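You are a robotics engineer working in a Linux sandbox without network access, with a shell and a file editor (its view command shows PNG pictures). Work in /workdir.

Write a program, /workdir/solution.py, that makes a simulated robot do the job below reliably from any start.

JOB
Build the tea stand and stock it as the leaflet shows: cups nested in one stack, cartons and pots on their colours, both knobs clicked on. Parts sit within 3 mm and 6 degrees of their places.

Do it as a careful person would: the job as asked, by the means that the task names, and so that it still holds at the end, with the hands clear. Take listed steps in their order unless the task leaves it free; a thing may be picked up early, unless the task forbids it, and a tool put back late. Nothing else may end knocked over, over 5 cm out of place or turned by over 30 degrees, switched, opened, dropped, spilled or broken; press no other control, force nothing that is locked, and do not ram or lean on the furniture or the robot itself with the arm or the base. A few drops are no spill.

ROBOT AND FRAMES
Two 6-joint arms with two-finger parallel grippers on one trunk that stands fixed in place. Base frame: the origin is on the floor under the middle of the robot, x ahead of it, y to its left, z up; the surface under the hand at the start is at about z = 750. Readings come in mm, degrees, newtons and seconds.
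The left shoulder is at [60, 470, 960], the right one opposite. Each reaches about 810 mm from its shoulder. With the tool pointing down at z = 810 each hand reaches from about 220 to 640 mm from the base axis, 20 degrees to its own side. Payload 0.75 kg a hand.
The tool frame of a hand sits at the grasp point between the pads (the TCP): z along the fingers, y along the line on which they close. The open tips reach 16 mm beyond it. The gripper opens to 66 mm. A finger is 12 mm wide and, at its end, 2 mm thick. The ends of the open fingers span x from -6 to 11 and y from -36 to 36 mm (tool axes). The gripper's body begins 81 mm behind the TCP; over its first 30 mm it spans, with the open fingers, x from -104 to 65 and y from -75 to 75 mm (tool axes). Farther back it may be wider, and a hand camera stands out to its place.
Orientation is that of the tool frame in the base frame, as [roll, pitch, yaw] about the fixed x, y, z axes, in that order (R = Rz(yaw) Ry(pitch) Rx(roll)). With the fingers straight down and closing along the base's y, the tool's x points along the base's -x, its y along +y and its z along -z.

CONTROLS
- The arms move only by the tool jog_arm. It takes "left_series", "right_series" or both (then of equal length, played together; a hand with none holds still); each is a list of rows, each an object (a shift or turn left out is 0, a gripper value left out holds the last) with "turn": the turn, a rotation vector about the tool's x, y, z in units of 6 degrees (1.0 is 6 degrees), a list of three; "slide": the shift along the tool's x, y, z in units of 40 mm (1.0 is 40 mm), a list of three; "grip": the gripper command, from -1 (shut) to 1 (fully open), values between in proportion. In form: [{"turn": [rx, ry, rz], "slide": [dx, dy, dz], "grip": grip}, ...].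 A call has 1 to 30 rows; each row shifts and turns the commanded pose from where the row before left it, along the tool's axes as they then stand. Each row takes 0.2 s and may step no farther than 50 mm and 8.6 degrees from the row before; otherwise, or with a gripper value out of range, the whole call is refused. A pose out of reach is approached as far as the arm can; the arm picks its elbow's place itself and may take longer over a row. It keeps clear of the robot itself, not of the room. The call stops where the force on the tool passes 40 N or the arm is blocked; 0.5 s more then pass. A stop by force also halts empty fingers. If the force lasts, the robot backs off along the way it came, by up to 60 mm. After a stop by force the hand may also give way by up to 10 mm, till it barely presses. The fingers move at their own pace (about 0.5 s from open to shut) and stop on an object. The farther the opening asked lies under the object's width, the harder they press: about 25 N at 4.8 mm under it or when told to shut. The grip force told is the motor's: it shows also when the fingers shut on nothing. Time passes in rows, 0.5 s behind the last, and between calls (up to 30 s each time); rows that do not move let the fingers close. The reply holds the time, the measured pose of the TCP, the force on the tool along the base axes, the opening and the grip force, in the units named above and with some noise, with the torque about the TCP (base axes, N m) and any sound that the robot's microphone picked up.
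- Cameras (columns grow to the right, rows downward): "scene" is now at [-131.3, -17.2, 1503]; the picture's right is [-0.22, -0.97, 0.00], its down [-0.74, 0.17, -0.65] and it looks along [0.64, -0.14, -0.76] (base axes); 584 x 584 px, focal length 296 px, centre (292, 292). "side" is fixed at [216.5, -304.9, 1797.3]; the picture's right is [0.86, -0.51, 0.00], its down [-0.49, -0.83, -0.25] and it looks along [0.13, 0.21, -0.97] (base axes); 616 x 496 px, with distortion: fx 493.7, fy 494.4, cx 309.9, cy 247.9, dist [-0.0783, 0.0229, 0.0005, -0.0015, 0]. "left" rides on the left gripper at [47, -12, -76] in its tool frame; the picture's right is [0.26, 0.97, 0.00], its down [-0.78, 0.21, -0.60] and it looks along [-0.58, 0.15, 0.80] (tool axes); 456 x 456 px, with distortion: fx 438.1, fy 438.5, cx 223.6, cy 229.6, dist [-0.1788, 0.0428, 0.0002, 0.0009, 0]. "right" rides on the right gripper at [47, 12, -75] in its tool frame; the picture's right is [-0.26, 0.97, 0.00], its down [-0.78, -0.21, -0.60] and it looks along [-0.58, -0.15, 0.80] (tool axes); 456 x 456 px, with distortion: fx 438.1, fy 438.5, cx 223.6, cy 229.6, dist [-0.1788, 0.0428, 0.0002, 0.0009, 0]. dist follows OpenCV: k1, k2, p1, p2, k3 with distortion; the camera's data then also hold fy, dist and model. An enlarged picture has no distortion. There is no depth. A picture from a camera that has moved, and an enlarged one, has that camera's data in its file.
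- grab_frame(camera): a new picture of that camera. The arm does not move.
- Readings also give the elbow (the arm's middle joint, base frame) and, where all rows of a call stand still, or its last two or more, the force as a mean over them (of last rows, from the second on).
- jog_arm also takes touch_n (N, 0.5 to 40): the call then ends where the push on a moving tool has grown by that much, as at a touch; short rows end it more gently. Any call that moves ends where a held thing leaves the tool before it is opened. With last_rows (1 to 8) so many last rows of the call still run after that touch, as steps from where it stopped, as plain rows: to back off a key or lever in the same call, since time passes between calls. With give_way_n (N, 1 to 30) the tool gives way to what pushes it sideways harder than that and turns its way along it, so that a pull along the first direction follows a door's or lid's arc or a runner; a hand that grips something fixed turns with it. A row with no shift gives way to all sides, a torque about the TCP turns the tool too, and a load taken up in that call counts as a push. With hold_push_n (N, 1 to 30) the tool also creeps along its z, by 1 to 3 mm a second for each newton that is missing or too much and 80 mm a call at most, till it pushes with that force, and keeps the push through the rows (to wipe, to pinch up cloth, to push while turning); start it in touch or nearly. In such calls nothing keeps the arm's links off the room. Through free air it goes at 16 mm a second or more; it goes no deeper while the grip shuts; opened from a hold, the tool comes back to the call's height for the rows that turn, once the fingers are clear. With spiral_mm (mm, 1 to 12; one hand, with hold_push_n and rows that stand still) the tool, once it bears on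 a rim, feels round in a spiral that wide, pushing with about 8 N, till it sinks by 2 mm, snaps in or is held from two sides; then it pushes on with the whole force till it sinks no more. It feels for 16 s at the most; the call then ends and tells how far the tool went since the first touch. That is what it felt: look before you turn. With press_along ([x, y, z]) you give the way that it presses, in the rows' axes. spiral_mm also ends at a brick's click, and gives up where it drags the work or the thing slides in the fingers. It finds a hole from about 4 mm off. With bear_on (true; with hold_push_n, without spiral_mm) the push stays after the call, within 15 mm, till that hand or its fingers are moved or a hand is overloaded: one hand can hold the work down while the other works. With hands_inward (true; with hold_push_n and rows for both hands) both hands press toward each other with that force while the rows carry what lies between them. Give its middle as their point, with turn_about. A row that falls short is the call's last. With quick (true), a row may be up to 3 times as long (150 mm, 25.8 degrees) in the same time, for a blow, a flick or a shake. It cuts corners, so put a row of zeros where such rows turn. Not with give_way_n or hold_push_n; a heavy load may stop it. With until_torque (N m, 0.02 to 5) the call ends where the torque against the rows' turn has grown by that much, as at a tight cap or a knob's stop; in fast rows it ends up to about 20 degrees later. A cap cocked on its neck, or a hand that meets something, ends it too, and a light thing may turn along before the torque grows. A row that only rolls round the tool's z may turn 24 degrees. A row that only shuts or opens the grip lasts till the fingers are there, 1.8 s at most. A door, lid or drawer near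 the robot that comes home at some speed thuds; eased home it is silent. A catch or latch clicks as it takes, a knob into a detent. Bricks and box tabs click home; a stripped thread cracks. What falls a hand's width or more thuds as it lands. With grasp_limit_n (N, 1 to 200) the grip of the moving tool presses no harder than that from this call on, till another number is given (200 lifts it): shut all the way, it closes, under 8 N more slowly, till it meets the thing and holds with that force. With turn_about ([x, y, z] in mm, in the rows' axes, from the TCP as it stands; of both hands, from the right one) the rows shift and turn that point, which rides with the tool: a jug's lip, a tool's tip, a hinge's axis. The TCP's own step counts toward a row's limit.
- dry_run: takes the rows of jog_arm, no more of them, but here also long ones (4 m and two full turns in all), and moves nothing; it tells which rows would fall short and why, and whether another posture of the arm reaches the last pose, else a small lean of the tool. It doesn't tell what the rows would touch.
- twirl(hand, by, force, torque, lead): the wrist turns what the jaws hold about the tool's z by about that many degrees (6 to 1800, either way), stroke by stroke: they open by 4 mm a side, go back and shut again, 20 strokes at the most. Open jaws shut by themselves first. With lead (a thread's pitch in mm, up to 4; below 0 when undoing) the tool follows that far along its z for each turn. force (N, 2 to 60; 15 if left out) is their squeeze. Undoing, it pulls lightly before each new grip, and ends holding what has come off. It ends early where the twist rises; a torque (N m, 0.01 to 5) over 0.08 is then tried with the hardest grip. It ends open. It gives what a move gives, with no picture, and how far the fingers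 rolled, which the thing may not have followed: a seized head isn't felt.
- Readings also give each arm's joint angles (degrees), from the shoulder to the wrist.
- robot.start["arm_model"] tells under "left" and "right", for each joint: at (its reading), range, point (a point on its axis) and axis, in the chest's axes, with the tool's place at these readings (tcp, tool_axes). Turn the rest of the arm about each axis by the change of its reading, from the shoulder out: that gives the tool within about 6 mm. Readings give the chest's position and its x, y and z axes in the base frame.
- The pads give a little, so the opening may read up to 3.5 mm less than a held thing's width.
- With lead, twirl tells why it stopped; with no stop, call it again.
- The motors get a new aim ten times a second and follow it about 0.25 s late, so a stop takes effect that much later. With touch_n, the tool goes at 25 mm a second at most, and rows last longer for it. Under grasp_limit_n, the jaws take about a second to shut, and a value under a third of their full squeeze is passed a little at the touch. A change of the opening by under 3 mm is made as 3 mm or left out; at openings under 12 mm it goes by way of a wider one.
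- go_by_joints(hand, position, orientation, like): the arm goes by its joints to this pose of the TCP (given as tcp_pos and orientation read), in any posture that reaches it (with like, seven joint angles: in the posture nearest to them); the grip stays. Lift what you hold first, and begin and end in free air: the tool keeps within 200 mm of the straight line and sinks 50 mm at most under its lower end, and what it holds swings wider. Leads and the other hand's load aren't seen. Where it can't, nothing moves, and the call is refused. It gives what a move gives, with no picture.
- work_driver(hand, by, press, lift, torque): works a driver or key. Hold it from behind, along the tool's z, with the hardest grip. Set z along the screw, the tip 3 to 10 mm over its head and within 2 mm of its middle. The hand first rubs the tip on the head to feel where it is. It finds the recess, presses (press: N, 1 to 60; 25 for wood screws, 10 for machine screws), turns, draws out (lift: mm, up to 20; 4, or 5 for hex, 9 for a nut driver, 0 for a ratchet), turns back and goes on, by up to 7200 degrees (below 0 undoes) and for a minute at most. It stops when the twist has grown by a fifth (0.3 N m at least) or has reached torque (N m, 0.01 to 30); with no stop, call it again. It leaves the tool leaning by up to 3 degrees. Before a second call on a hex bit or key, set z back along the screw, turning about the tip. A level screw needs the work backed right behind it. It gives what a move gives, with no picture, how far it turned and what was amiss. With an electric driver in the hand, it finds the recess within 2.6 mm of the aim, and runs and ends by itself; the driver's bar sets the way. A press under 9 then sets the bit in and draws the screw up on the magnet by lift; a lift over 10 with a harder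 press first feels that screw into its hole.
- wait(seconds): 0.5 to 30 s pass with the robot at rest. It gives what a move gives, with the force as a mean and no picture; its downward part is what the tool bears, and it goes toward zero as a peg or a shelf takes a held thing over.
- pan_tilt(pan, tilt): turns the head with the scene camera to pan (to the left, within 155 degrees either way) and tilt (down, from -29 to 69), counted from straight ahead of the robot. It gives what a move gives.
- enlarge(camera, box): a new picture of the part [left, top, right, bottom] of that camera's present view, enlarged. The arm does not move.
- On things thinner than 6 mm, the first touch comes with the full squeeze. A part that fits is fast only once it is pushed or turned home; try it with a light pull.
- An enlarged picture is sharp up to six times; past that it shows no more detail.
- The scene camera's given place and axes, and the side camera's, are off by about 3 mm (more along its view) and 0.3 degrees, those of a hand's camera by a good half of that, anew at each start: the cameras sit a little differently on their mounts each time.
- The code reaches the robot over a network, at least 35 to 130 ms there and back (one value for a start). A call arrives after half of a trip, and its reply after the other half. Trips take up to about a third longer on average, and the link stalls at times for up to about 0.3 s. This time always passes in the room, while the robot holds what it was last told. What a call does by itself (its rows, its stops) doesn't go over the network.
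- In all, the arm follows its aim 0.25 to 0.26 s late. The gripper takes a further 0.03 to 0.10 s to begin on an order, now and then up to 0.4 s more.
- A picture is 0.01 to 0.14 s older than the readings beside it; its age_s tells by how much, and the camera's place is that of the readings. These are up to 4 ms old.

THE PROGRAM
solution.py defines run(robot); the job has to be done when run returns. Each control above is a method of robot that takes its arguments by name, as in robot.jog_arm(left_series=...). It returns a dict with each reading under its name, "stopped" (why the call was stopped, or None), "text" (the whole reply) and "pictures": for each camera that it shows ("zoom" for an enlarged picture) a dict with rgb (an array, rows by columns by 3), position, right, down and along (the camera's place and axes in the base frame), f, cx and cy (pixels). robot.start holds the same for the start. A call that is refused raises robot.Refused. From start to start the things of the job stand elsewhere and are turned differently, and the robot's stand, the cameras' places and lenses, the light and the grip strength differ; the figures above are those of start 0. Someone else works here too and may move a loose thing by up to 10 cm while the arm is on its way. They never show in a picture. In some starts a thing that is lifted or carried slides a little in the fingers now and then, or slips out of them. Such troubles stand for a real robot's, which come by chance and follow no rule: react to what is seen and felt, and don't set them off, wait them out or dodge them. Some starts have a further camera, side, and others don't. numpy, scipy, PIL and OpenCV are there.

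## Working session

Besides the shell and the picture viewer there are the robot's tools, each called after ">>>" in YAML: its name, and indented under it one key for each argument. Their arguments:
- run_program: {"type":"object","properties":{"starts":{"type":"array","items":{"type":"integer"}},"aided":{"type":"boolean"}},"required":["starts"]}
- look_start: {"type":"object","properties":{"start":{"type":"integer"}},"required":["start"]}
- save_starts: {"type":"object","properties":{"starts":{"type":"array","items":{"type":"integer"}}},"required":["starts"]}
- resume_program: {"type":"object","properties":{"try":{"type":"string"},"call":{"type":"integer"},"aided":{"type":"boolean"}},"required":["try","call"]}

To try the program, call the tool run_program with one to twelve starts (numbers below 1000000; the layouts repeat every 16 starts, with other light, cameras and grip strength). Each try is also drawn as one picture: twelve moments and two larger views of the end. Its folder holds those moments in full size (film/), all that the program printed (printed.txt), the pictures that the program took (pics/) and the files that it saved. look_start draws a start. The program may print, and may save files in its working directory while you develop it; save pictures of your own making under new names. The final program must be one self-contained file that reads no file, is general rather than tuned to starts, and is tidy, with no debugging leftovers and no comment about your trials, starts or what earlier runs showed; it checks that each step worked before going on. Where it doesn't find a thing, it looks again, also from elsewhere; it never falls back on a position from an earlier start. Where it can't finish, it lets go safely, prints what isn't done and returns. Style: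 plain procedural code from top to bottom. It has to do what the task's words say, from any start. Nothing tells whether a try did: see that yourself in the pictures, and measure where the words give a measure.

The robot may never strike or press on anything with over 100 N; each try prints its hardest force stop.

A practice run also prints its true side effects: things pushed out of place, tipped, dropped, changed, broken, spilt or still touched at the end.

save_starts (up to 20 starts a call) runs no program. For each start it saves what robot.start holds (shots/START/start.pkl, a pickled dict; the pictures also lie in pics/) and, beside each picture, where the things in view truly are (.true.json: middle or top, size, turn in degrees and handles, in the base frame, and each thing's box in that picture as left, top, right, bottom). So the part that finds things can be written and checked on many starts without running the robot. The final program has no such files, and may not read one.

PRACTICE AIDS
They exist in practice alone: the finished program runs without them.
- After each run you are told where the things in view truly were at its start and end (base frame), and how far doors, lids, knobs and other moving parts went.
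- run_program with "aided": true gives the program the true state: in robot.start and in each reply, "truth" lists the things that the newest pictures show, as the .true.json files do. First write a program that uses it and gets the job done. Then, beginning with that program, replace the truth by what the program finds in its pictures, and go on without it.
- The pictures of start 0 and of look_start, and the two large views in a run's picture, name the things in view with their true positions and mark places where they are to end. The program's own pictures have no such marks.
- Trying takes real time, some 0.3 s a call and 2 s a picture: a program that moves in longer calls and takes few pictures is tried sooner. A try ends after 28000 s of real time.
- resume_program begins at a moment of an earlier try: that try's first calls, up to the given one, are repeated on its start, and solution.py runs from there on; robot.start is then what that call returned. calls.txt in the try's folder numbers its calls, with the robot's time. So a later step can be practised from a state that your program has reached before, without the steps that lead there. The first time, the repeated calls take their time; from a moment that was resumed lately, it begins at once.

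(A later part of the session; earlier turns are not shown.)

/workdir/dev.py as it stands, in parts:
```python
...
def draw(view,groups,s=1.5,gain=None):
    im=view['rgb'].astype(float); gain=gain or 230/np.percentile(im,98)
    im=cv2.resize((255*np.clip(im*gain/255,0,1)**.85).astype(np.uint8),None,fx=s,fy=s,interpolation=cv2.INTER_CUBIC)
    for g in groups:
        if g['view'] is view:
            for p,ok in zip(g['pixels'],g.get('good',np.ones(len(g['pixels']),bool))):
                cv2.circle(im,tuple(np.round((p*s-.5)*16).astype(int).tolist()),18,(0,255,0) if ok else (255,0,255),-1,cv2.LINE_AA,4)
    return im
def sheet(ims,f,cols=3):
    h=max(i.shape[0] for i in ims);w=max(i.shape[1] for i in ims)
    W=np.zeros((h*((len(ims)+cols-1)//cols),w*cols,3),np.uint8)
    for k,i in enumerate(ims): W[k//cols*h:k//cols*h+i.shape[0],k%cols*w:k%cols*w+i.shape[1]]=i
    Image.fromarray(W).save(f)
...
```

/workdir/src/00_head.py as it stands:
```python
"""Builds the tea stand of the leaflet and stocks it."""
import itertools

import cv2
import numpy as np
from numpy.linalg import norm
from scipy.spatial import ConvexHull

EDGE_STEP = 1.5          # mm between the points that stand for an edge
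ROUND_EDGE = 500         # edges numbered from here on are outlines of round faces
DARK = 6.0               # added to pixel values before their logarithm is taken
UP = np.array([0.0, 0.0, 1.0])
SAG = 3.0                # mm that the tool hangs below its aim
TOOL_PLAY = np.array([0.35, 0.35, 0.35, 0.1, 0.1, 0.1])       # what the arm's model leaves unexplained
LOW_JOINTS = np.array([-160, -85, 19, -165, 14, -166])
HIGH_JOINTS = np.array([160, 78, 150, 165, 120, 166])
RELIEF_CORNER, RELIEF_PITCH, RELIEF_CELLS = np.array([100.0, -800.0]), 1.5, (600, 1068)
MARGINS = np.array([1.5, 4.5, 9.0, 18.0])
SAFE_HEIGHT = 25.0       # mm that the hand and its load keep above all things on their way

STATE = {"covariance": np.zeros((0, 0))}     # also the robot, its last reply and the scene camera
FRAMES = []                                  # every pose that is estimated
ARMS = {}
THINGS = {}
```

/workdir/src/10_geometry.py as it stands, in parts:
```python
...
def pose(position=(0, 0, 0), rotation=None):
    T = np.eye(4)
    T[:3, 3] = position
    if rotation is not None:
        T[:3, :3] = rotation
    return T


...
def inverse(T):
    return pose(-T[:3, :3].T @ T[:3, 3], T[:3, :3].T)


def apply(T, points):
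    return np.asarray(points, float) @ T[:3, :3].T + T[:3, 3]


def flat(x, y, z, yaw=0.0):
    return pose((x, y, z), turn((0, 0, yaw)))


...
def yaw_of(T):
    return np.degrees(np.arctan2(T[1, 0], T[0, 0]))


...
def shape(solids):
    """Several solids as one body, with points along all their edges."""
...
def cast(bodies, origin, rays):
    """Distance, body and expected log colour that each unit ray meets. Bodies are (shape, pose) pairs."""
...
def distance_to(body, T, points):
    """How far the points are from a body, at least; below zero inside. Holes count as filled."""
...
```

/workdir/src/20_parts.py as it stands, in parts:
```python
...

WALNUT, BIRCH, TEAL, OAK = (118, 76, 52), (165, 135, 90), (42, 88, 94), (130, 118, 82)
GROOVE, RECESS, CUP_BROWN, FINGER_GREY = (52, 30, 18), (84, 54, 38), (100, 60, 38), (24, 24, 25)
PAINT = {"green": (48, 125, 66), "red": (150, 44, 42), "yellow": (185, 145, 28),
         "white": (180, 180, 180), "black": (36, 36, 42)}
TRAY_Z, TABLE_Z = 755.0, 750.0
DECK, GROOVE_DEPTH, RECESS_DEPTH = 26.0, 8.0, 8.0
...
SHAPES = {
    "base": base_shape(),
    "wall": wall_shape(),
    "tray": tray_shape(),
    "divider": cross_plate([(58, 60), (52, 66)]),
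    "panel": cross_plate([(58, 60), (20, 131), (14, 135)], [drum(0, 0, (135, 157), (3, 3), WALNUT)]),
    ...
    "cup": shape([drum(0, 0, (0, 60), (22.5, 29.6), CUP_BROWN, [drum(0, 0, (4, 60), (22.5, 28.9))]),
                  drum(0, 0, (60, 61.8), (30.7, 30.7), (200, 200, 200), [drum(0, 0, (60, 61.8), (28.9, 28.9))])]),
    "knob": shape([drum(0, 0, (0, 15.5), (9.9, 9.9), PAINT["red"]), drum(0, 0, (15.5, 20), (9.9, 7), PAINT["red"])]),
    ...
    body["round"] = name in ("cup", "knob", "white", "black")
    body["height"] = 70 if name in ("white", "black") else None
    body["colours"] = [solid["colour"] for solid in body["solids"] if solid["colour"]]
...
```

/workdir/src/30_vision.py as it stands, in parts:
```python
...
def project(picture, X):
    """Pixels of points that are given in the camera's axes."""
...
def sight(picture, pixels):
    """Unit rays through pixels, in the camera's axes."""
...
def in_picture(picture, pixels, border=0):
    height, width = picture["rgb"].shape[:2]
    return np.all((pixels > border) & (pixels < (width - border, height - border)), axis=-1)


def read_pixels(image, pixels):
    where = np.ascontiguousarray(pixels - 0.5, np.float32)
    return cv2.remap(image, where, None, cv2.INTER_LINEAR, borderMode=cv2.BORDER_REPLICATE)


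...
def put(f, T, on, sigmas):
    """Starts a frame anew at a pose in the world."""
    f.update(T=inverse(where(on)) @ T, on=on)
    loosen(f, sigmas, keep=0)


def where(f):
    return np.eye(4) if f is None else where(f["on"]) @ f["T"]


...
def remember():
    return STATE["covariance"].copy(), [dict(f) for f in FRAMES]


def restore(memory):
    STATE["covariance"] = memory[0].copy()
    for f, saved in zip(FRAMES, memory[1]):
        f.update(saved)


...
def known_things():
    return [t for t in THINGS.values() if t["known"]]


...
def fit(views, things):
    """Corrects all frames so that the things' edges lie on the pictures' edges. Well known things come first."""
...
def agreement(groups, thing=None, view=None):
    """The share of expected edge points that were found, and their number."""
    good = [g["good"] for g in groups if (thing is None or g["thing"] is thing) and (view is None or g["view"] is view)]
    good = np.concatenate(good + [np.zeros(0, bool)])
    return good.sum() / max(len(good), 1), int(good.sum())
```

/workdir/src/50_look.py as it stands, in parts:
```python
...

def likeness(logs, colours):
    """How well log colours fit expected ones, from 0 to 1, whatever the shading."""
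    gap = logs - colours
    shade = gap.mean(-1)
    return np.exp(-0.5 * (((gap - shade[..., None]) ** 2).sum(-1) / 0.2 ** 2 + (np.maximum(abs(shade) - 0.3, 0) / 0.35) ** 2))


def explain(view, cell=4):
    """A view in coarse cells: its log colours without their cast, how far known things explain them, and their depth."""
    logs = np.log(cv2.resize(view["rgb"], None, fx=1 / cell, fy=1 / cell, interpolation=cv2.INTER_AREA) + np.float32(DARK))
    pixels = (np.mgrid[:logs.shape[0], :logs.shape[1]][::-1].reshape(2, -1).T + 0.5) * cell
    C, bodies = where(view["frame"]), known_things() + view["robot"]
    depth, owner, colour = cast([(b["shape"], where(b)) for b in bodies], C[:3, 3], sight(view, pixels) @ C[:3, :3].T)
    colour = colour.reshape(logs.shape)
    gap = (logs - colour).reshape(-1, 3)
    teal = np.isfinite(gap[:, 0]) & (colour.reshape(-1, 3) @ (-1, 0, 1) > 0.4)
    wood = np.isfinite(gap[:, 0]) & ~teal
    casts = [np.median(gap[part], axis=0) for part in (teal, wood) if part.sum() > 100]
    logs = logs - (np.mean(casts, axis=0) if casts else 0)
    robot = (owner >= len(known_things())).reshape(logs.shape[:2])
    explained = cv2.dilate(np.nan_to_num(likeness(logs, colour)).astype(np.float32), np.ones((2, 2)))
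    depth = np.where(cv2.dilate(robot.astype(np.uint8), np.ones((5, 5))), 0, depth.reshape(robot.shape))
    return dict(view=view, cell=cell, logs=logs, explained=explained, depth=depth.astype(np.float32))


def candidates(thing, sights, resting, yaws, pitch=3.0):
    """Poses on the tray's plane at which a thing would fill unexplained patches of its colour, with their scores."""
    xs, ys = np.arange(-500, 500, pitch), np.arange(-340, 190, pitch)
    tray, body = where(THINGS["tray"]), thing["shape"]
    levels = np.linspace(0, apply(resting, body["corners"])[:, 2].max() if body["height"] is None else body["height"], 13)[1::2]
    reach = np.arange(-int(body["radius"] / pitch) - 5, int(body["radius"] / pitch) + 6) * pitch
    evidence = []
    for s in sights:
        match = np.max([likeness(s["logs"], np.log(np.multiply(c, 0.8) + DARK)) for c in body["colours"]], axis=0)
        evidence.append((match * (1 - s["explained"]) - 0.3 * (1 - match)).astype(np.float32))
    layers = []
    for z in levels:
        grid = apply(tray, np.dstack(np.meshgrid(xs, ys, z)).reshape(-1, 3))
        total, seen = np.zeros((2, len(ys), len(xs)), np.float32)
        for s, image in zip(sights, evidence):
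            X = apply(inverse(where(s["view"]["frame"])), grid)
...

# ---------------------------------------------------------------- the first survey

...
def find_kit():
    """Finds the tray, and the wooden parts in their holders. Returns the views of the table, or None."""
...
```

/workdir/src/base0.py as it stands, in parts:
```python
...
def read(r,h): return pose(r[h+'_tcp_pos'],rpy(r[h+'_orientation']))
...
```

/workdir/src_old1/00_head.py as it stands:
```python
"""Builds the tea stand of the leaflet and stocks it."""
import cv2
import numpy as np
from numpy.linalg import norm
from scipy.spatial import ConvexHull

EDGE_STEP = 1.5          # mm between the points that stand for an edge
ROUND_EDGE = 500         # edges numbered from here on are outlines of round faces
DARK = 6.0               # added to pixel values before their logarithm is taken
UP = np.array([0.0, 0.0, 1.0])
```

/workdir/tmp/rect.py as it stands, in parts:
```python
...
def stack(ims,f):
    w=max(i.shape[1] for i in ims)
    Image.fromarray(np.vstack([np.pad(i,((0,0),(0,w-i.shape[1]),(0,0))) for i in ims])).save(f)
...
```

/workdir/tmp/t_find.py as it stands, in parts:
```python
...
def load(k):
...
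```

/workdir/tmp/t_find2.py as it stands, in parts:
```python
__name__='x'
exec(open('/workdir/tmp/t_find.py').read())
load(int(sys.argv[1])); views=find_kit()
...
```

View /workdir/tmp/a.png

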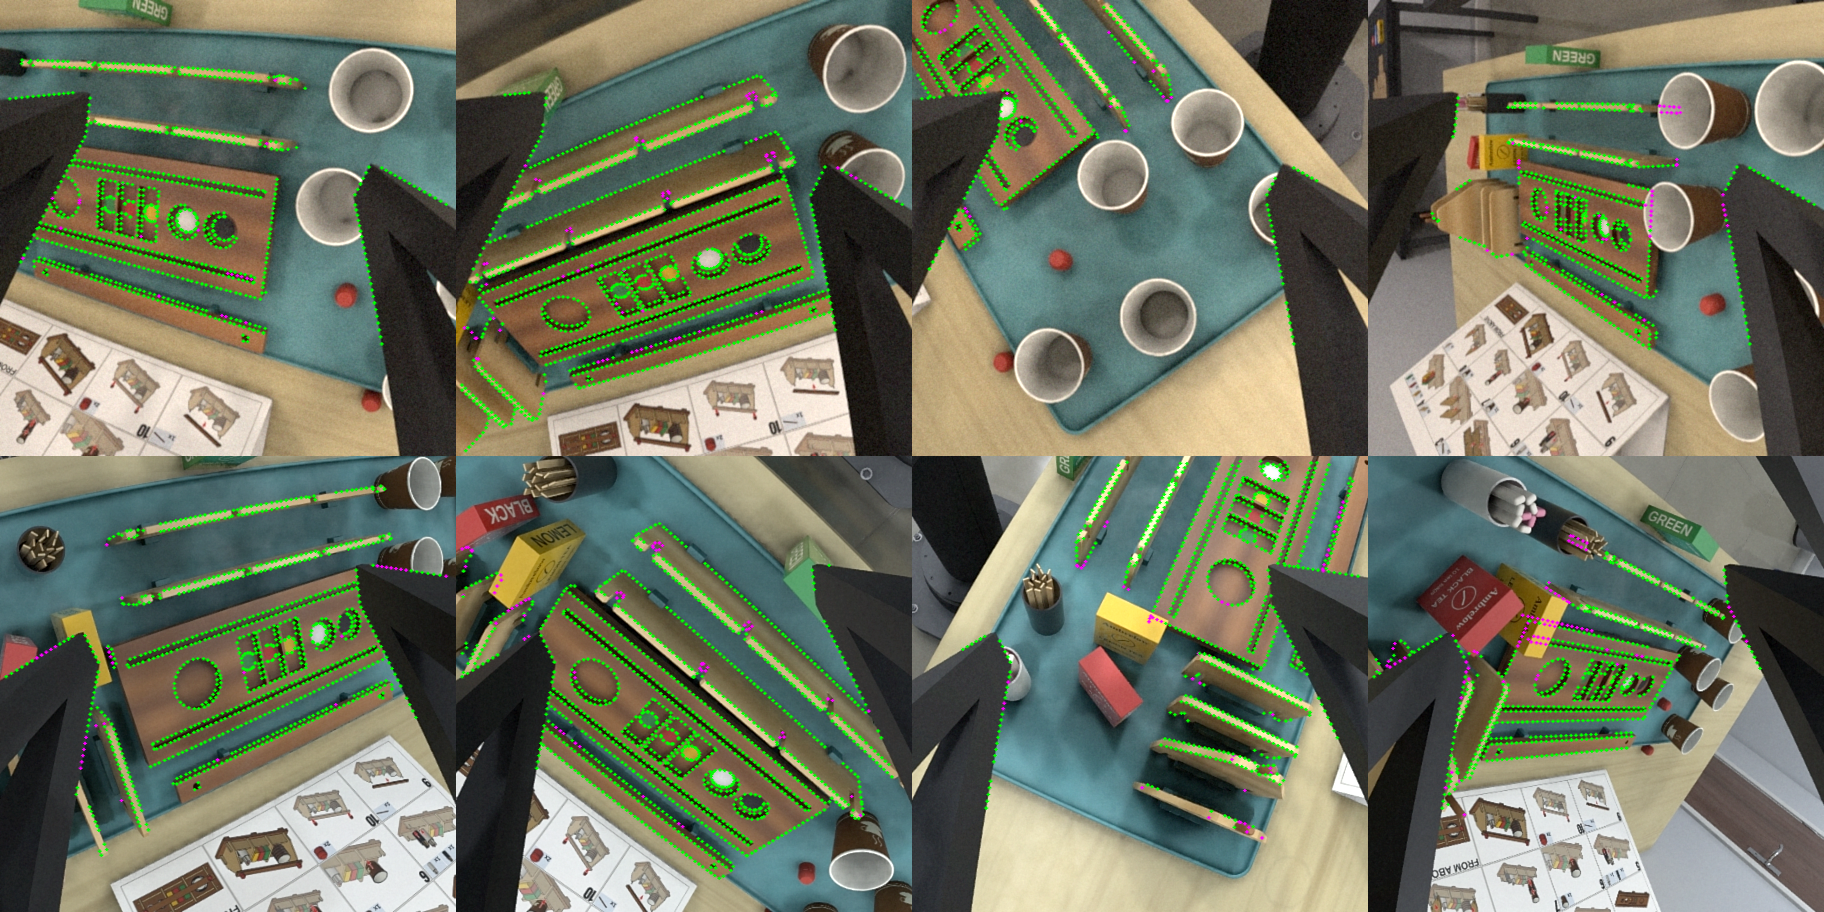

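```bash
cd /workdir && python - <<'E'
s=open('src/50_look.py').read()
a=s.index('def likeness'); b=s.index('# ---------------------------------------------------------------- the first survey')
s=s[:a]+'''def likeness(logs, colours):
    """How well log colours fit expected ones, from 0 to 1, whatever the shading."""
    gap = logs - colours
    shade = gap.mean(-1)
    return np.exp(-0.5 * (((gap - shade[..., None]) ** 2).sum(-1) / 0.2 ** 2 + (np.maximum(abs(shade) - 0.3, 0) / 0.35) ** 2))


def explain(view, thing=None):
    """Adds coarse cells to a view: their log colours without the cast, how far known things explain them, and their depth.

    With a thing, only the cells that show this newly found thing are renewed."""
    C, things = where(view["frame"]), known_things()
    if thing is None:
        logs = np.log(cv2.resize(view["rgb"], None, fx=1 / CELL, fy=1 / CELL, interpolation=cv2.INTER_AREA) + np.float32(DARK))
        pixels = (np.mgrid[:logs.shape[0], :logs.shape[1]][::-1].reshape(2, -1).T + 0.5) * CELL
        view["rays"] = sight(view, pixels) @ C[:3, :3].T
    depth, owner, colour = cast([(b["shape"], where(b)) for b in ([thing] if thing else things + view["robot"])], C[:3, 3], view["rays"])
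    if thing is None:
        gap = logs.reshape(-1, 3) - colour
        teal = np.isfinite(gap[:, 0]) & (colour @ (-1, 0, 1) > 0.4)
        casts = [np.median(gap[part], axis=0) for part in (teal, np.isfinite(gap[:, 0]) & ~teal) if part.sum() > 100]
        view["logs"] = logs - np.float32(np.mean(casts, axis=0) if casts else 0)
        robot = (owner >= len(things)).reshape(logs.shape[:2]).astype(np.uint8)
        view["depth"] = np.where(cv2.dilate(robot, np.ones((5, 5))), 0, depth.reshape(robot.shape)).astype(np.float32)
        view["explained"] = cv2.dilate(np.nan_to_num(likeness(view["logs"], colour.reshape(logs.shape))).astype(np.float32), np.ones((2, 2)))
    else:
        nearer = depth.reshape(view["depth"].shape) < view["depth"]
        view["depth"][nearer] = depth[nearer.ravel()]
        view["explained"][nearer] = 1


def evidence(view, body):
    """For each cell, how much it speaks for an unknown thing of this shape's colours (up to 1) or against it."""
    match = np.max([likeness(view["logs"], np.log(np.multiply(c, 0.8) + DARK)) for c in body["colours"]], axis=0)
    return (match * (1 - view["explained"]) - 0.3 * (1 - match)).astype(np.float32)


def candidates(thing, views, resting, yaws, pitch=4.0):
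    """Poses on the tray's plane at which a thing would fill unexplained patches of its colour, with their scores."""
    xs, ys = np.arange(-520, 520, pitch), np.arange(-250, 220, pitch)
    tray, body = where(THINGS["tray"]), thing["shape"]
    levels = np.linspace(0, min(apply(resting, body["corners"])[:, 2].max(), body["height"]), 9)[1::2]
    reach = np.arange(-int(body["radius"] / pitch) - 4, int(body["radius"] / pitch) + 5) * pitch
    grid = apply(tray, np.stack(np.meshgrid(xs, ys, levels), -1).reshape(-1, 3))
    total, seen = np.zeros((2, len(ys), len(xs) * len(levels)), np.float32)
    for view in views:
        X = apply(inverse(where(view["frame"])), grid).astype(np.float32)
        X[:, 2] = np.maximum(X[:, 2], 1)
        pixels = project(view, X).reshape(len(ys), -1, 2)
        weight = (read_pixels(view["depth"], pixels / CELL) > norm(X, axis=1).reshape(seen.shape) - 8) & in_picture(view, pixels)
        total += weight * read_pixels(evidence(view, body), pixels / CELL)
        seen += weight
    layers = (total / (seen + 0.5)).reshape(len(ys), len(xs), -1)
    scores = np.zeros((len(yaws), len(ys), len(xs)))
    for (turned, yaw), (layer, z) in itertools.product(enumerate(yaws), enumerate(levels)):
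        gap = distance_to(body, flat(0, 0, 0, yaw) @ resting, np.dstack(np.meshgrid(reach, reach, z)).reshape(-1, 3))
        inside, outside = gap < 1, (gap > 5) & (gap < 13)
        kernel = inside / max(inside.sum(), 1) - 0.7 * outside / max(outside.sum(), 1)
        scores[turned] += cv2.filter2D(layers[..., layer], -1, kernel.reshape(len(reach), -1)) / len(levels)
    best, turned = scores.max(0), scores.argmax(0)
    found = []
    for row, column in np.argwhere((best == cv2.dilate(best, np.ones((7, 7)))) & (best > 0.06)):
        x, y = xs[column], ys[row]
        floor = 0 if abs(x) < 372 and -190 < y < 130 else TABLE_Z - TRAY_Z
        found.append((best[row, column], tray @ flat(x, y, floor, yaws[turned[row, column]]) @ resting))
    return sorted(found, key=lambda item: -item[0])


def try_pose(thing, T, sigmas, views):
    """Fits a thing from a guessed pose. Returns the share of its edges that the views then show, and their number."""
    put(thing, T, THINGS["tray"], sigmas)
    thing["known"] = True
    return agreement(fit(views, [thing]), thing)


def find(thing, views):
    """Looks in explained views for a thing that stands anywhere on the table. Returns whether it is known now."""
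    thing["known"] = False
    yaws = [0] if thing["shape"]["round"] else np.arange(0, 180, 12)
    memory, best, merit = remember(), None, 0.0
    for score, T in candidates(thing, views, np.eye(4), yaws)[:4]:
        if score > merit:
            share, count = try_pose(thing, T, (5, 5, 0.5, 0.2, 0.2, 0.2 if thing["shape"]["round"] else 8), views)
            if DEBUG: print('     ',round(score,2),(inverse(where(THINGS['tray']))@T)[:3,3],round(share,2),count,thing['T'][:3,3])
            if share > 0.45 and count > 8 and score * share > merit:
                best, merit = remember(), score * share
            restore(memory)
    if best:
        restore(best)
        for view in views:
            explain(view, thing)
    return thing["known"]


'''+s[b:]
open('src/50_look.py','w').write(s)
s=open('src/20_parts.py').read()
s=s.replace('''70 if name in ("white", "black") else None''','''70 if name in ("white", "black") else body["high"][2]''')
open('src/20_parts.py','w').write(s)
s=open('src/00_head.py').read()
s=s.replace('''UP = ''','''CELL = 4                 # pixels along the side of a cell in the search for things
DEBUG = False
UP = ''',1)
open('src/00_head.py','w').write(s)
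E
cat >> dev.py <<'E'
def load_state(f):
    S,F,A,T,*rest=pickle.load(open(f,'rb'))
    STATE.clear(); STATE.update(S); FRAMES[:]=F; ARMS.clear(); ARMS.update(A); THINGS.clear(); THINGS.update(T)
    for t in THINGS.values(): t['shape']=SHAPES[t['kind']]
    return rest
E
cat > tmp/t_find3.py <<'E'
exec(open('/workdir/dev.py').read())
DEBUG=True
for f in sys.argv[1:]:
    views,=load_state(f); t=time.process_time()
    for v in views: explain(v)
    print(f,round(time.process_time()-t,1))
    for name in ['white pot','black pot','yellow carton','green carton','red carton']+['cup %d'%i for i in range(1,6)]+['knob 1','knob 2']:
        t=time.process_time(); ok=find(THINGS[name],views)
        print('  ',name,ok,where(THINGS[name])[:3,3].round(0) if ok else '',yaw_of(where(THINGS[name])).round(0),round(time.process_time()-t,1))
E
export OMP_NUM_THREADS=1 OPENBLAS_NUM_THREADS=1; python tmp/t_find3.py runs/017_start{0,12}/log.pkl
```

```text
runs/017_start0/log.pkl 0.8
      0.29 [-156.  194.   -5.] 0.0 0 [-151.85  217.26   -4.34]
      0.29 [-220.  194.   -5.] 0.0 0 [-220.    194.     -4.99]
      0.29 [-56. 194.  -5.] 0.0 0 [-56.86 216.95  -4.48]
      0.28 [ 276. -138.    0.] 0.73 49 [ 276.97 -138.49    0.34]
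   white pot True [ 324. -416.  755.] -91.0 2.9
      0.17 [-316.  -34.   -0.] 0.2 16 [-313.06  -37.59    0.05]
      0.17 [ 444. -250.   -5.] 0.38 3 [ 445.31 -251.98   -5.01]
      0.16 [ 216. -150.    0.] 0.92 108 [ 215.79 -148.81    0.96]
   black pot True [ 315. -355.  756.] -91.0 1.2
      0.07 [204. -58.   0.] 0.81 258 [205.6  -53.4    0.02]
   yellow carton True [ 411. -346.  755.] -121.0 1.2
      0.26 [264. -70.  -0.] 0.82 179 [265.38 -71.23   0.07]
   green carton True [ 392. -406.  755.] -2.0 1.2
      0.09 [324. -70.   0.] 0.9 171 [325.2  -71.37   0.04]
   red carton True [ 391. -465.  755.] -1.0 1.3
      0.3 [-216.  194.   -5.] 0.0 0 [-216.02  194.02   -5.  ]
      0.28 [-152.  190.   -5.] 0.06 7 [-152.14  180.38   -5.11]
      0.28 [-40. 190.  -5.] 0.03 4 [-40.16 184.08  -5.06]
      0.25 [-196. -114.   -0.] 0.97 143 [-195.77 -115.4     0.08]
   cup 1 True [356.  56. 755.] -91.0 0.9
      0.3 [-216.  194.   -5.] 0.0 0 [-216.02  194.02   -5.  ]
      0.28 [-152.  190.   -5.] 0.06 7 [-152.14  180.38   -5.11]
      0.28 [-40. 190.  -5.] 0.03 4 [-40.16 184.08  -5.06]
      0.24 [ 76. 190.  -5.] 0.06 5 [ 76.75 187.35  -5.03]
   cup 2 False  -91.0 0.9
      0.3 [-216.  194.   -5.] 0.0 0 [-216.02  194.02   -5.  ]
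      0.28 [-152.  190.   -5.] 0.06 7 [-152.14  180.38   -5.11]
      0.28 [-40. 190.  -5.] 0.03 4 [-40.16 184.08  -5.06]
      0.24 [ 76. 190.  -5.] 0.06 5 [ 76.75 187.35  -5.03]
   cup 3 False  -91.0 0.9
      0.3 [-216.  194.   -5.] 0.0 0 [-216.02  194.02   -5.  ]
      0.28 [-152.  190.   -5.] 0.06 7 [-152.14  180.38   -5.11]
      0.28 [-40. 190.  -5.] 0.03 4 [-40.16 184.08  -5.06]
      0.24 [ 76. 190.  -5.] 0.06 5 [ 76.75 187.35  -5.03]
   cup 4 False  -91.0 0.9
      0.3 [-216.  194.   -5.] 0.0 0 [-216.02  194.02   -5.  ]
      0.28 [-152.  190.   -5.] 0.06 7 [-152.14  180.38   -5.11]
      0.28 [-40. 190.  -5.] 0.03 4 [-40.16 184.08  -5.06]
      0.24 [ 76. 190.  -5.] 0.06 5 [ 76.75 187.35  -5.03]
   cup 5 False  -91.0 0.9
      0.18 [ 216. -146.    0.] 0.0 0 [ 216. -146.    0.]
      0.15 [ 276. -138.    0.] 0.0 0 [ 276. -138.    0.]
      0.14 [324. -90.   0.] 0.32 13 [331.86 -88.65  -0.08]
      0.14 [-196.   70.   -0.] 0.84 123 [-195.83   70.99   -0.01]
   knob 1 True [543.  53. 755.] -91.0 0.6
      0.18 [ 216. -146.    0.] 0.0 0 [ 216. -146.    0.]
      0.15 [ 276. -138.    0.] 0.0 0 [ 276. -138.    0.]
      0.14 [324. -90.   0.] 0.32 13 [331.86 -88.65  -0.08]
      0.12 [196. -46.   0.] 0.0 0 [196. -46.   0.]
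   knob 2 False  -91.0 0.6
runs/017_start12/log.pkl 0.7
      0.31 [  4. 194.  -5.] 0.53 16 [  1.49 204.89  -4.92]
      0.3 [-96. 194.  -5.] 0.45 14 [-95.88 204.21  -4.85]
      0.29 [-132.  194.   -5.] 0.49 19 [-125.61  203.9    -4.89]
      0.29 [-156.  194.   -5.] 0.47 21 [-154.29  203.16   -4.91]
   white pot True [741. -42. 750.] -90.0 1.0
      0.19 [ 212. -150.    0.] 0.87 97 [ 215.81 -148.78    0.89]
      0.18 [ 236. -250.   -5.] 0.0 0 [ 236. -250.   -5.]
   black pot True [ 387. -256.  756.] -90.0 0.9
      0.1 [204. -66.   0.] 0.84 291 [205.63 -71.05   0.06]
   yellow carton True [ 464. -246.  755.] -0.0 1.3
      0.4 [  28. -210.   -5.] 0.93 166 [  28.33 -207.71   -4.73]
   green carton True [328. -68. 750.] -94.0 1.5
      0.13 [264. -62.   0.] 0.9 161 [260.93 -64.68  -0.12]
   red carton True [ 471. -301.  755.] -28.0 1.3
      0.3 [-44. 190.  -5.] 0.02 2 [-39.09 189.54  -5.02]
      0.3 [-148.  190.   -5.] 0.16 13 [-152.59  197.63   -4.93]
      0.3 [-100.  186.   -5.] 0.03 3 [-103.07  185.49   -5.01]
      0.29 [-216. -146.    0.] 0.97 144 [-213.62 -145.52    0.12]
   cup 1 True [391. 173. 755.] -90.0 1.1
      0.3 [-44. 190.  -5.] 0.02 2 [-39.09 189.54  -5.02]
      0.3 [-148.  190.   -5.] 0.16 13 [-152.59  197.63   -4.93]
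      0.3 [-100.  186.   -5.] 0.03 3 [-103.07  185.49   -5.01]
      0.29 [ 44. 190.  -5.] 0.0 0 [ 45.1  189.32  -5.  ]
   cup 2 False  -90.0 1.0
      0.3 [-44. 190.  -5.] 0.02 2 [-39.09 189.54  -5.02]
      0.3 [-148.  190.   -5.] 0.16 13 [-152.59  197.63   -4.93]
      0.3 [-100.  186.   -5.] 0.03 3 [-103.07  185.49   -5.01]
      0.29 [ 44. 190.  -5.] 0.0 0 [ 45.1  189.32  -5.  ]
   cup 3 False  -90.0 1.0
      0.3 [-44. 190.  -5.] 0.02 2 [-39.09 189.54  -5.02]
      0.3 [-148.  190.   -5.] 0.16 13 [-152.59  197.63   -4.93]
      0.3 [-100.  186.   -5.] 0.03 3 [-103.07  185.49   -5.01]
      0.29 [ 44. 190.  -5.] 0.0 0 [ 45.1  189.32  -5.  ]
   cup 4 False  -90.0 0.9
      0.3 [-44. 190.  -5.] 0.02 2 [-39.09 189.54  -5.02]
      0.3 [-148.  190.   -5.] 0.16 13 [-152.59  197.63   -4.93]
      0.3 [-100.  186.   -5.] 0.03 3 [-103.07  185.49   -5.01]
      0.29 [ 44. 190.  -5.] 0.0 0 [ 45.1  189.32  -5.  ]
   cup 5 False  -90.0 1.0
      0.18 [ 216. -150.    0.] 0.0 0 [ 216. -150.    0.]
      0.14 [  20. -206.   -5.] 0.0 0 [  20. -206.   -5.]
      0.13 [  40. -210.   -5.] 0.32 8 [  51.67 -208.89   -5.03]
      0.13 [268. -50.   0.] 0.0 0 [268. -50.   0.]
   knob 1 False  -90.0 0.7
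      0.18 [ 216. -150.    0.] 0.0 0 [ 216. -150.    0.]
      0.14 [  20. -206.   -5.] 0.0 0 [  20. -206.   -5.]
      0.13 [  40. -210.   -5.] 0.32 8 [  51.67 -208.89   -5.03]
      0.13 [268. -50.   0.] 0.0 0 [268. -50.   0.]
   knob 2 False  -90.0 0.7
```

```bash
cd /workdir && cat > tmp/t_col.py <<'E'
exec(open('/workdir/dev.py').read())
P={0:{'white pot':(277,-138.5,0),'black pot':(215.8,-148.8,0),'yellow carton':(205.6,-53.4,-30),'green carton':(265.4,-71.2,89),'red carton':(325.2,-71.4,90),'cup 1':(-195.8,-115.4,0),'knob 1':(-195.8,71,0)},
   12:{'black pot':(215.8,-148.8,0),'yellow carton':(205.6,-71,90),'red carton':(260.9,-64.7,62),'cup 1':(-213.6,-145.5,0)}}
for k in (0,12):
    views,=load_state('runs/017_start%d/log.pkl'%k)
    for v in views: explain(v)
    for n,(x,y,a) in P[k].items():
        t=THINGS[n]; t['T']=flat(x,y,0,a); t['known']=True
    for n in P[k]:
        t=THINGS[n]; out=[]
        for cam in ('scene','left','right'):
            L=[]
            for v in views:
                if v['camera']!=cam: continue
                B=known_things()+v['robot']
                d,o,c=cast([(b['shape'],where(b)) for b in B],where(v['frame'])[:3,3],v['rays'])
                m=(o==[b is t for b in B].index(True))&np.isfinite(c[:,0])
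                m=cv2.erode(m.reshape(v['depth'].shape).astype(np.uint8),np.ones((2,2)))>0
                L.append(v['logs'][m])
            L=np.vstack(L)
            if len(L)>5: out.append('%s %s (%.2f)'%(cam,(np.exp(np.median(L,0))-DARK).round(),np.std(L.mean(1))))
        print(k,n,np.multiply(t['shape']['colours'][0],.8).round(),*out)
    for v in views[:1]+views[3:4]+views[8:9]: print(v['camera'],np.exp((np.log(cv2.resize(v['rgb'],None,fx=.25,fy=.25,interpolation=cv2.INTER_AREA)+6.)-v['logs'])[0,0]))
E
export OMP_NUM_THREADS=1 OPENBLAS_NUM_THREADS=1; python tmp/t_col.py
```

```text
0 white pot [144. 144. 144.] scene [ 90. 105. 111.] (0.19) right [ 87. 111. 107.] (0.20)
0 black pot [29. 29. 34.] scene [17. 26. 29.] (0.14) left [17. 24. 26.] (0.24) right [18. 30. 33.] (0.20)
0 yellow carton [148. 116.  22.] scene [115. 108.  27.] (0.23) left [90. 88. 17.] (0.27) right [110. 108.  47.] (0.32)
0 green carton [ 38. 100.  53.] scene [36. 72. 49.] (0.29) left [30. 65. 34.] (0.18) right [36. 76. 57.] (0.37)
0 red carton [120.  35.  34.] scene [83. 46. 45.] (0.35) left [72. 33. 26.] (0.16) right [93. 53. 50.] (0.28)
0 cup 1 [80. 48. 30.] scene [45. 40. 29.] (0.32) left [39. 35. 26.] (0.41) right [36. 30. 19.] (0.44)
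0 knob 1 [120.  35.  34.] scene [72. 34. 29.] (0.25) left [96. 46. 43.] (0.21) right [78. 39. 39.] (0.33)
scene [0.86 0.77 0.78]
left [0.73 0.67 0.69]
right [0.76 0.67 0.64]
12 black pot [29. 29. 34.] scene [18. 26. 26.] (0.17) left [15. 21. 21.] (0.26) right [21. 33. 35.] (0.56)
12 yellow carton [148. 116.  22.] scene [97. 95. 35.] (0.36) left [92. 87. 14.] (0.19) right [112. 106.  43.] (0.42)
12 red carton [120.  35.  34.] scene [128.  55.  52.] (0.29) left [86. 44. 26.] (0.18) right [91. 53. 51.] (0.34)
12 cup 1 [80. 48. 30.] scene [39. 35. 24.] (0.37) left [41. 36. 26.] (0.46) right [35. 29. 16.] (0.46)
scene [0.92 0.81 0.81]
left [0.78 0.64 0.6 ]
right [0.75 0.66 0.65]
```

```bash
cd /workdir && python -c "
import json,glob
f=glob.glob('shots/0/pics/*scene.true.json')[0]; d=json.load(open(f)); print(type(d), str(d)[:600])"; cat > tmp/t_col2.py <<'E'
__name__='x'
exec(open('/workdir/tmp/t_find.py').read())
names={WALNUT:'WALNUT',BIRCH:'BIRCH',TEAL:'TEAL',OAK:'OAK',CUP_BROWN:'CUP',RECESS:'RECESS',GROOVE:'GROOVE'}
def gather(views,R):
    for v in views:
        logs=np.log(cv2.resize(v['rgb'],None,fx=.25,fy=.25,interpolation=cv2.INTER_AREA)+np.float32(DARK)); explain(v)
        B=known_things()+v['robot']
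        d,o,c=cast([(b['shape'],where(b)) for b in B],where(v['frame'])[:3,3],v['rays'])
        kinds=np.array([b.get('kind','robot') for b in B]+['none'])[o]
        kinds=np.where(kinds=='tray',np.where(c@(-1,0,1)>.4,'TEAL','OAK'),kinds)
        kinds=np.where(np.isin(kinds,['wall','divider','panel']),'BIRCH',kinds); kinds=np.where(np.isin(kinds,['base','rail']),'WALNUT',kinds)
        kinds=np.where((kinds=='cup')&~np.isfinite(c[:,0]),'inside',kinds); c[kinds=='inside']=np.log(150+DARK)
        r={}
        for k in set(kinds)-{'robot','none'}:
            m=cv2.erode(((kinds==k)&np.isfinite(c[:,0])).reshape(logs.shape[:2]).astype(np.uint8),np.ones((2,2))).ravel()>0
            if m.sum()>8: r[k]=np.median(logs.reshape(-1,3)[m]-c[m],0)
        R.append((v['camera'],r))
R=[]
for k in [0,1,2,3,4,5,6,7,8,9,10,11,13,14,15]:
    load(k); views=find_kit()
    if views is None: print(k,'no kit'); continue
    d=json.load(open(glob.glob('shots/%d/pics/*scene.true.json'%k)[0])); d=d['things'] if isinstance(d,dict) else d
    off=where(THINGS['base'])[:3,3]-[x for x in d if 'base' in x['name']][0]['middle']; off[2]=0
    cups=[x for x in d if 'cup' in x['name']]; car=[x for x in d if 'carton' in x['name']]
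    print(k,off.round(1),len(cups),len(car),end='; ')
    for i,x in enumerate(cups): put(THINGS['cup %d'%(i+1)],flat(*(off+x['middle']-[0,0,31])),THINGS['tray'],np.ones(6)); THINGS['cup %d'%(i+1)]['known']=True
    if len(car)==3:
      for n,x in zip(('green','red','yellow'),car): put(THINGS[n+' carton'],flat(*(off+x['middle']-[0,0,39]),x['turn']+90),THINGS['tray'],np.ones(6)); THINGS[n+' carton']['known']=True
    if k in (0,1,3,4,5,7,8,9,11,14,15):
      for n,p in (('white pot',(277,-138.5)),('black pot',(215.8,-148.8)),('knob 1',(-195.8,71))):
        mem=remember(); s,c=try_pose(THINGS[n],where(THINGS['tray'])@flat(*p,0),(2,2,.3,.2,.2,.2),views)
        if s<.65: restore(mem)
    gather(views,R)
P={0:{'white pot':(277,-138.5,0),'black pot':(215.8,-148.8,0),'yellow carton':(205.6,-53.4,-30),'green carton':(265.4,-71.2,89),'red carton':(325.2,-71.4,90),'cup 1':(-195.8,-115.4,0),'knob 1':(-195.8,71,0)},
   12:{'black pot':(215.8,-148.8,0),'yellow carton':(205.6,-71,90),'red carton':(260.9,-64.7,62),'cup 1':(-213.6,-145.5,0)}}
for k in (0,12):
    views,=load_state('runs/017_start%d/log.pkl'%k)
    for n,(x,y,a) in P[k].items(): t=THINGS[n]; t['T']=flat(x,y,0,a); t['known']=True
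    gather(views[3:],R)
pickle.dump(R,open('tmp/R.pkl','wb'))
K=sorted({k for _,r in R for k in r}); D={k:np.zeros(3) for k in K}
for it in range(20):
    C=[np.mean([r[k]-D[k] for k in r if k in('TEAL','WALNUT','BIRCH','OAK')],0) for _,r in R]; m=np.mean(C,0); C=[c-m for c in C]
    D={k:np.median([r[k]-c for (_,r),c in zip(R,C) if k in r],0) for k in K}
print('\ncast sd',np.std(C,0),np.std(C-np.mean(C,1,keepdims=True),0))
ref={**{v:k for k,v in names.items()},**PAINT,'cup':CUP_BROWN,'knob':PAINT['red'],'inside':(150/.8,)*3}
for k in K:
    E=np.array([r[k]-c-D[k] for (_,r),c in zip(R,C) if k in r])
    print(k,len(E),ref[k],(((np.array(ref[k])*.8+DARK)*np.exp(D[k])-DARK)/.8).round(),'shade sd',E.mean(1).std().round(2),'chroma sd',(E-E.mean(1,keepdims=True)).std(0))
E
export OMP_NUM_THREADS=1 OPENBLAS_NUM_THREADS=1; python tmp/t_col2.py
```

```text
<class 'dict'> {'time_s': 0.0, 'things': [{'name': 'stand base', 'centre': [467.0, -141.0, 768.0], 'size': [320.0, 120.0, 26.0], 'yaw': -91.0, 'tilt': 0, 'foot_top_z': [755.0, 781.0], 'box': [237, 272, 343, 319]}, {'name': 'long wall', 'centre': [374.0, -139.0, 783.0], 'size': [300.0, 6.0, 56.0], 'yaw': -91.0, 'tilt': 0, 'foot_top_z': [755.0, 811.0], 'box': [244, 302, 344, 331]}, {'name': 'long wall', 'centre': [321.0, -139.0, 783.0], 'size': [300.0, 6.0, 56.0], 'yaw': -91.0, 'tilt': 0, 'foot_top_z': [755.0, 811.0], 'box': [246, 316, 350, 346]}, {'name': 'short divider', 'centre': [515.0, -347.0, 788.0], 'siTraceback (most recent call last):
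  File "/workdir/tmp/t_col2.py", line 20, in <module>
    load(k); views=find_kit()
    ~~~~^^^
  File "<string>", line 9, in load
ValueError: too many values to unpack (expected 3)
```

```bash
cd /workdir && sed -i 's/01\[5-7\]/01[5-6]/' tmp/t_find.py && sed -i "s/'middle'/'centre'/g; s/x\['turn'\]/x['yaw']/" tmp/t_col2.py; export OMP_NUM_THREADS=1 OPENBLAS_NUM_THREADS=1; python tmp/t_col2.py
```

```text
0 [ 0.5 -1.4  0. ] 5 3; 1 [-0.7 -1.4  0. ] 5 3; 2 [ 8.2 -2.5  0. ] 5 3; 3 [ 0.4 -0.5  0. ] 5 3; 4 [ 0.2 -2.4  0. ] 5 3; 5 [1.8 2.4 0. ] 5 3; 6 [-2.1 -4.3  0. ] 5 3; 7 [ 1.2 -5.4  0. ] 5 3; 8 [1.1 1.2 0. ] 5 3; 9 [ 1.6 -1.2  0. ] 5 3; 10 [3.2 1.3 0. ] 5 3; 11 [-0.8  1.6  0. ] 5 3; 13 [ 1.6 -3.6  0. ] 5 3; 14 [2.3 1.4 0. ] 5 3; 15 [ 3.4 -0.7  0. ] 5 3; 
cast sd [0.1 0.1 0.1] [0.04 0.01 0.04]
BIRCH 61 (165, 135, 90) [101.  87.  56.] shade sd 0.09 chroma sd [0.01 0.01 0.02]
OAK 61 (130, 118, 82) [101.  93.  69.] shade sd 0.05 chroma sd [0.01 0.01 0.01]
TEAL 61 (42, 88, 94) [38. 59. 60.] shade sd 0.05 chroma sd [0.02 0.01 0.02]
WALNUT 61 (118, 76, 52) [72. 50. 34.] shade sd 0.04 chroma sd [0.02 0.   0.02]
black 18 (36, 36, 42) [22. 27. 28.] shade sd 0.1 chroma sd [0.05 0.03 0.03]
cup 34 (100, 60, 38) [52. 38. 23.] shade sd 0.12 chroma sd [0.05 0.02 0.06]
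green 22 (48, 125, 66) [38. 81. 48.] shade sd 0.15 chroma sd [0.06 0.03 0.05]
inside 34 (187.5, 187.5, 187.5) [94. 96. 88.] shade sd 0.12 chroma sd [0.01 0.01 0.01]
knob 7 (150, 44, 42) [89. 36. 30.] shade sd 0.04 chroma sd [0.02 0.02 0.02]
red 23 (150, 44, 42) [100.  40.  36.] shade sd 0.17 chroma sd [0.08 0.05 0.07]
white 3 (180, 180, 180) [120. 123. 120.] shade sd 0.18 chroma sd [0.01 0.02 0.02]
yellow 37 (185, 145, 28) [127. 105.  31.] shade sd 0.1 chroma sd [0.07 0.06 0.13]
```

```bash
cd /workdir && python - <<'E'
s=open('src/20_parts.py').read()
a=s.index('WALNUT, BIRCH'); b=s.index('TRAY_Z, TABLE_Z')
s=s[:a]+'''WALNUT, BIRCH, TEAL, OAK = (74, 51, 35), (106, 90, 58), (38, 59, 60), (101, 93, 69)
GROOVE, RECESS, CUP_BROWN, CUP_WHITE, FINGER_GREY = (32, 20, 12), (53, 37, 26), (54, 38, 23), (135, 135, 128), (17, 17, 18)
PAINT = {"green": (37, 82, 47), "red": (98, 38, 33), "yellow": (127, 105, 29), "white": (120, 122, 120), "black": (22, 25, 27)}
'''+s[b:]
s=s.replace('(200, 200, 200)','CUP_WHITE')
open('src/20_parts.py','w').write(s)
s=open('src/50_look.py').read()
s=s.replace('''    shade = gap.mean(-1)
    return np.exp(-0.5 * (((gap - shade[..., None]) ** 2).sum(-1) / 0.2 ** 2 + (np.maximum(abs(shade) - 0.3, 0) / 0.35) ** 2))
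''','''    shade, slack = gap.mean(-1), 0.09 + 0.35 * colours.std(-1)
    return np.exp(-0.5 * (3 * gap.var(-1) / slack ** 2 + (np.maximum(abs(shade) - 0.3, 0) / 0.3) ** 2))
''')
s=s.replace('''(colour @ (-1, 0, 1) > 0.4)''','''(colour @ (-1, 0, 1) > 0.25)''')
s=s.replace('''        view["explained"] = cv2.dilate(np.nan_to_num(likeness(view["logs"], colour.reshape(logs.shape))).astype(np.float32), np.ones((2, 2)))
''','''        explained = np.nan_to_num(likeness(view["logs"], colour.reshape(logs.shape)), nan=0.7)
        view["explained"] = cv2.dilate(explained.astype(np.float32), np.ones((2, 2)))
''')
s=s.replace('''        kernel = inside / max(inside.sum(), 1) - 0.7 * outside / max(outside.sum(), 1)
        scores[turned] += cv2.filter2D(layers[..., layer], -1, kernel.reshape(len(reach), -1)) / len(levels)
''','''        for image, area, weight in ((layers[..., layer], inside, 1), (np.maximum(layers[..., layer], 0), outside, -0.7)):
            kernel = area.reshape(len(reach), -1) / max(area.sum(), 1)
            scores[turned] += weight * cv2.filter2D(image, -1, kernel) / len(levels)
''')
open('src/50_look.py','w').write(s)
E
export OMP_NUM_THREADS=1 OPENBLAS_NUM_THREADS=1; python tmp/t_find3.py runs/017_start{0,12}/log.pkl
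```

```text
runs/017_start0/log.pkl 1.7
      0.21 [ 276. -138.    0.] 0.75 50 [ 276.99 -138.46    0.35]
      0.21 [-328.  -18.   -0.] 0.13 7 [-334.72  -19.23    0.06]
      0.2 [-184. -102.   -0.] 0.13 18 [-184.3   -98.83   -0.15]
      0.2 [-332. -134.    0.] 0.17 12 [-329.87 -135.92   -0.18]
   white pot True [ 324. -416.  755.] -91.0 3.0
   black pot False  -91.0 0.5
      0.41 [204. -54.  -0.] 0.88 309 [205.75 -53.48   0.07]
   yellow carton True [ 411. -346.  755.] 59.0 3.0
      0.23 [264. -70.  -0.] 0.78 193 [265.33 -71.31   0.08]
   green carton True [ 392. -406.  755.] -1.0 2.7
      0.44 [324. -70.   0.] 0.92 172 [325.21 -71.36   0.04]
   red carton True [ 391. -465.  755.] -1.0 3.0
      0.44 [-196. -114.   -0.] 0.97 143 [-195.74 -115.41    0.07]
   cup 1 True [356.  56. 755.] -91.0 0.7
      0.37 [-220.  -38.    0.] 0.95 89 [-222.02  -41.14   -0.  ]
   cup 2 True [431.  81. 755.] -91.0 0.8
      0.29 [-336. -150.    0.] 0.94 59 [-337.66 -151.57    0.24]
      0.29 [-340.   78.   -0.] 0.92 45 [-338.06   75.8    -0.1 ]
   cup 3 True [323. 199. 755.] -91.0 0.9
      0.29 [-340.   78.   -0.] 0.92 45 [-338.06   75.8    -0.1 ]
   cup 4 True [550. 195. 755.] -91.0 0.6
      0.24 [-316.  -26.   -0.] 0.96 68 [-314.86  -31.4     0.06]
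   cup 5 True [442. 174. 755.] -91.0 0.7
      0.45 [-196.   70.   -0.] 0.84 123 [-195.83   70.99   -0.01]
   knob 1 True [543.  53. 755.] -91.0 0.7
      0.24 [-236.  110.   -0.] 0.81 70 [-236.03  110.06    0.04]
   knob 2 True [582.  92. 755.] -91.0 0.8
runs/017_start12/log.pkl 1.5
      0.27 [-212. -134.    0.] 0.18 23 [-211.01 -147.69    0.22]
      0.21 [-196.  -38.    0.] 0.1 13 [-192.29  -33.72   -0.01]
      0.21 [-304. -138.    0.] 0.17 13 [-304.78 -136.79   -0.05]
      0.15 [ 284. -150.    0.] 0.86 69 [ 286.57 -149.84    1.38]
   white pot True [ 385. -327.  756.] -90.0 2.9
   black pot False  -90.0 0.5
      0.29 [204. -66.   0.] 0.88 302 [205.63 -71.14   0.04]
   yellow carton True [ 464. -246.  755.] -0.0 3.3
      0.16 [  28. -206.   -5.] 0.92 166 [  28.31 -207.66   -4.82]
   green carton True [328. -68. 750.] -95.0 3.4
      0.38 [260. -62.   0.] 0.86 176 [261.02 -64.72  -0.09]
   red carton True [ 471. -301.  755.] -28.0 3.2
      0.46 [-212. -146.    0.] 0.97 144 [-213.6  -145.52    0.12]
   cup 1 True [391. 173. 755.] -90.0 0.9
      0.44 [-200.  -50.    0.] 0.95 124 [-201.72  -53.57    0.27]
   cup 2 True [483. 161. 755.] -90.0 0.9
      0.33 [-312. -150.    0.] 0.98 60 [-312.63 -151.64    0.32]
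   cup 3 True [385. 272. 755.] -90.0 0.7
      0.29 [-324.  -14.    0.] 0.96 64 [-321.78  -15.5     0.23]
   cup 4 True [521. 281. 755.] -90.0 0.8
      0.24 [-304.   86.    0.] 0.94 68 [-302.91   83.46    0.35]
   cup 5 True [620. 262. 755.] -90.0 0.8
      0.46 [-224.   38.    0.] 0.86 128 [-221.83   36.48    0.07]
   knob 1 True [573. 181. 755.] -90.0 0.8
      0.28 [-272.  142.   -5.] 0.91 72 [-270.74  142.26   -5.13]
   knob 2 True [678. 230. 750.] -90.0 0.6
```

```bash
cd /workdir && cat > tmp/t_ev.py <<'E'
exec(open('/workdir/dev.py').read())
views,=load_state('runs/017_start0/log.pkl')
V=[views[2],views[7],views[9]]
for v in V: explain(v)
g=lambda a: cv2.resize(np.dstack([np.clip(a*255,0,255)]*3).astype(np.uint8),(330,330),interpolation=0)
ims=[]
for v in V: ims+=[cv2.resize(draw(v,[],1),(330,330)),g(v['explained'])]+[g((evidence(v,SHAPES[k])+.3)/1.3) for k in ('black','green','white')]
sheet(ims,'tmp/a.png',5)
E
python tmp/t_ev.py
```

```text
(no output)
```

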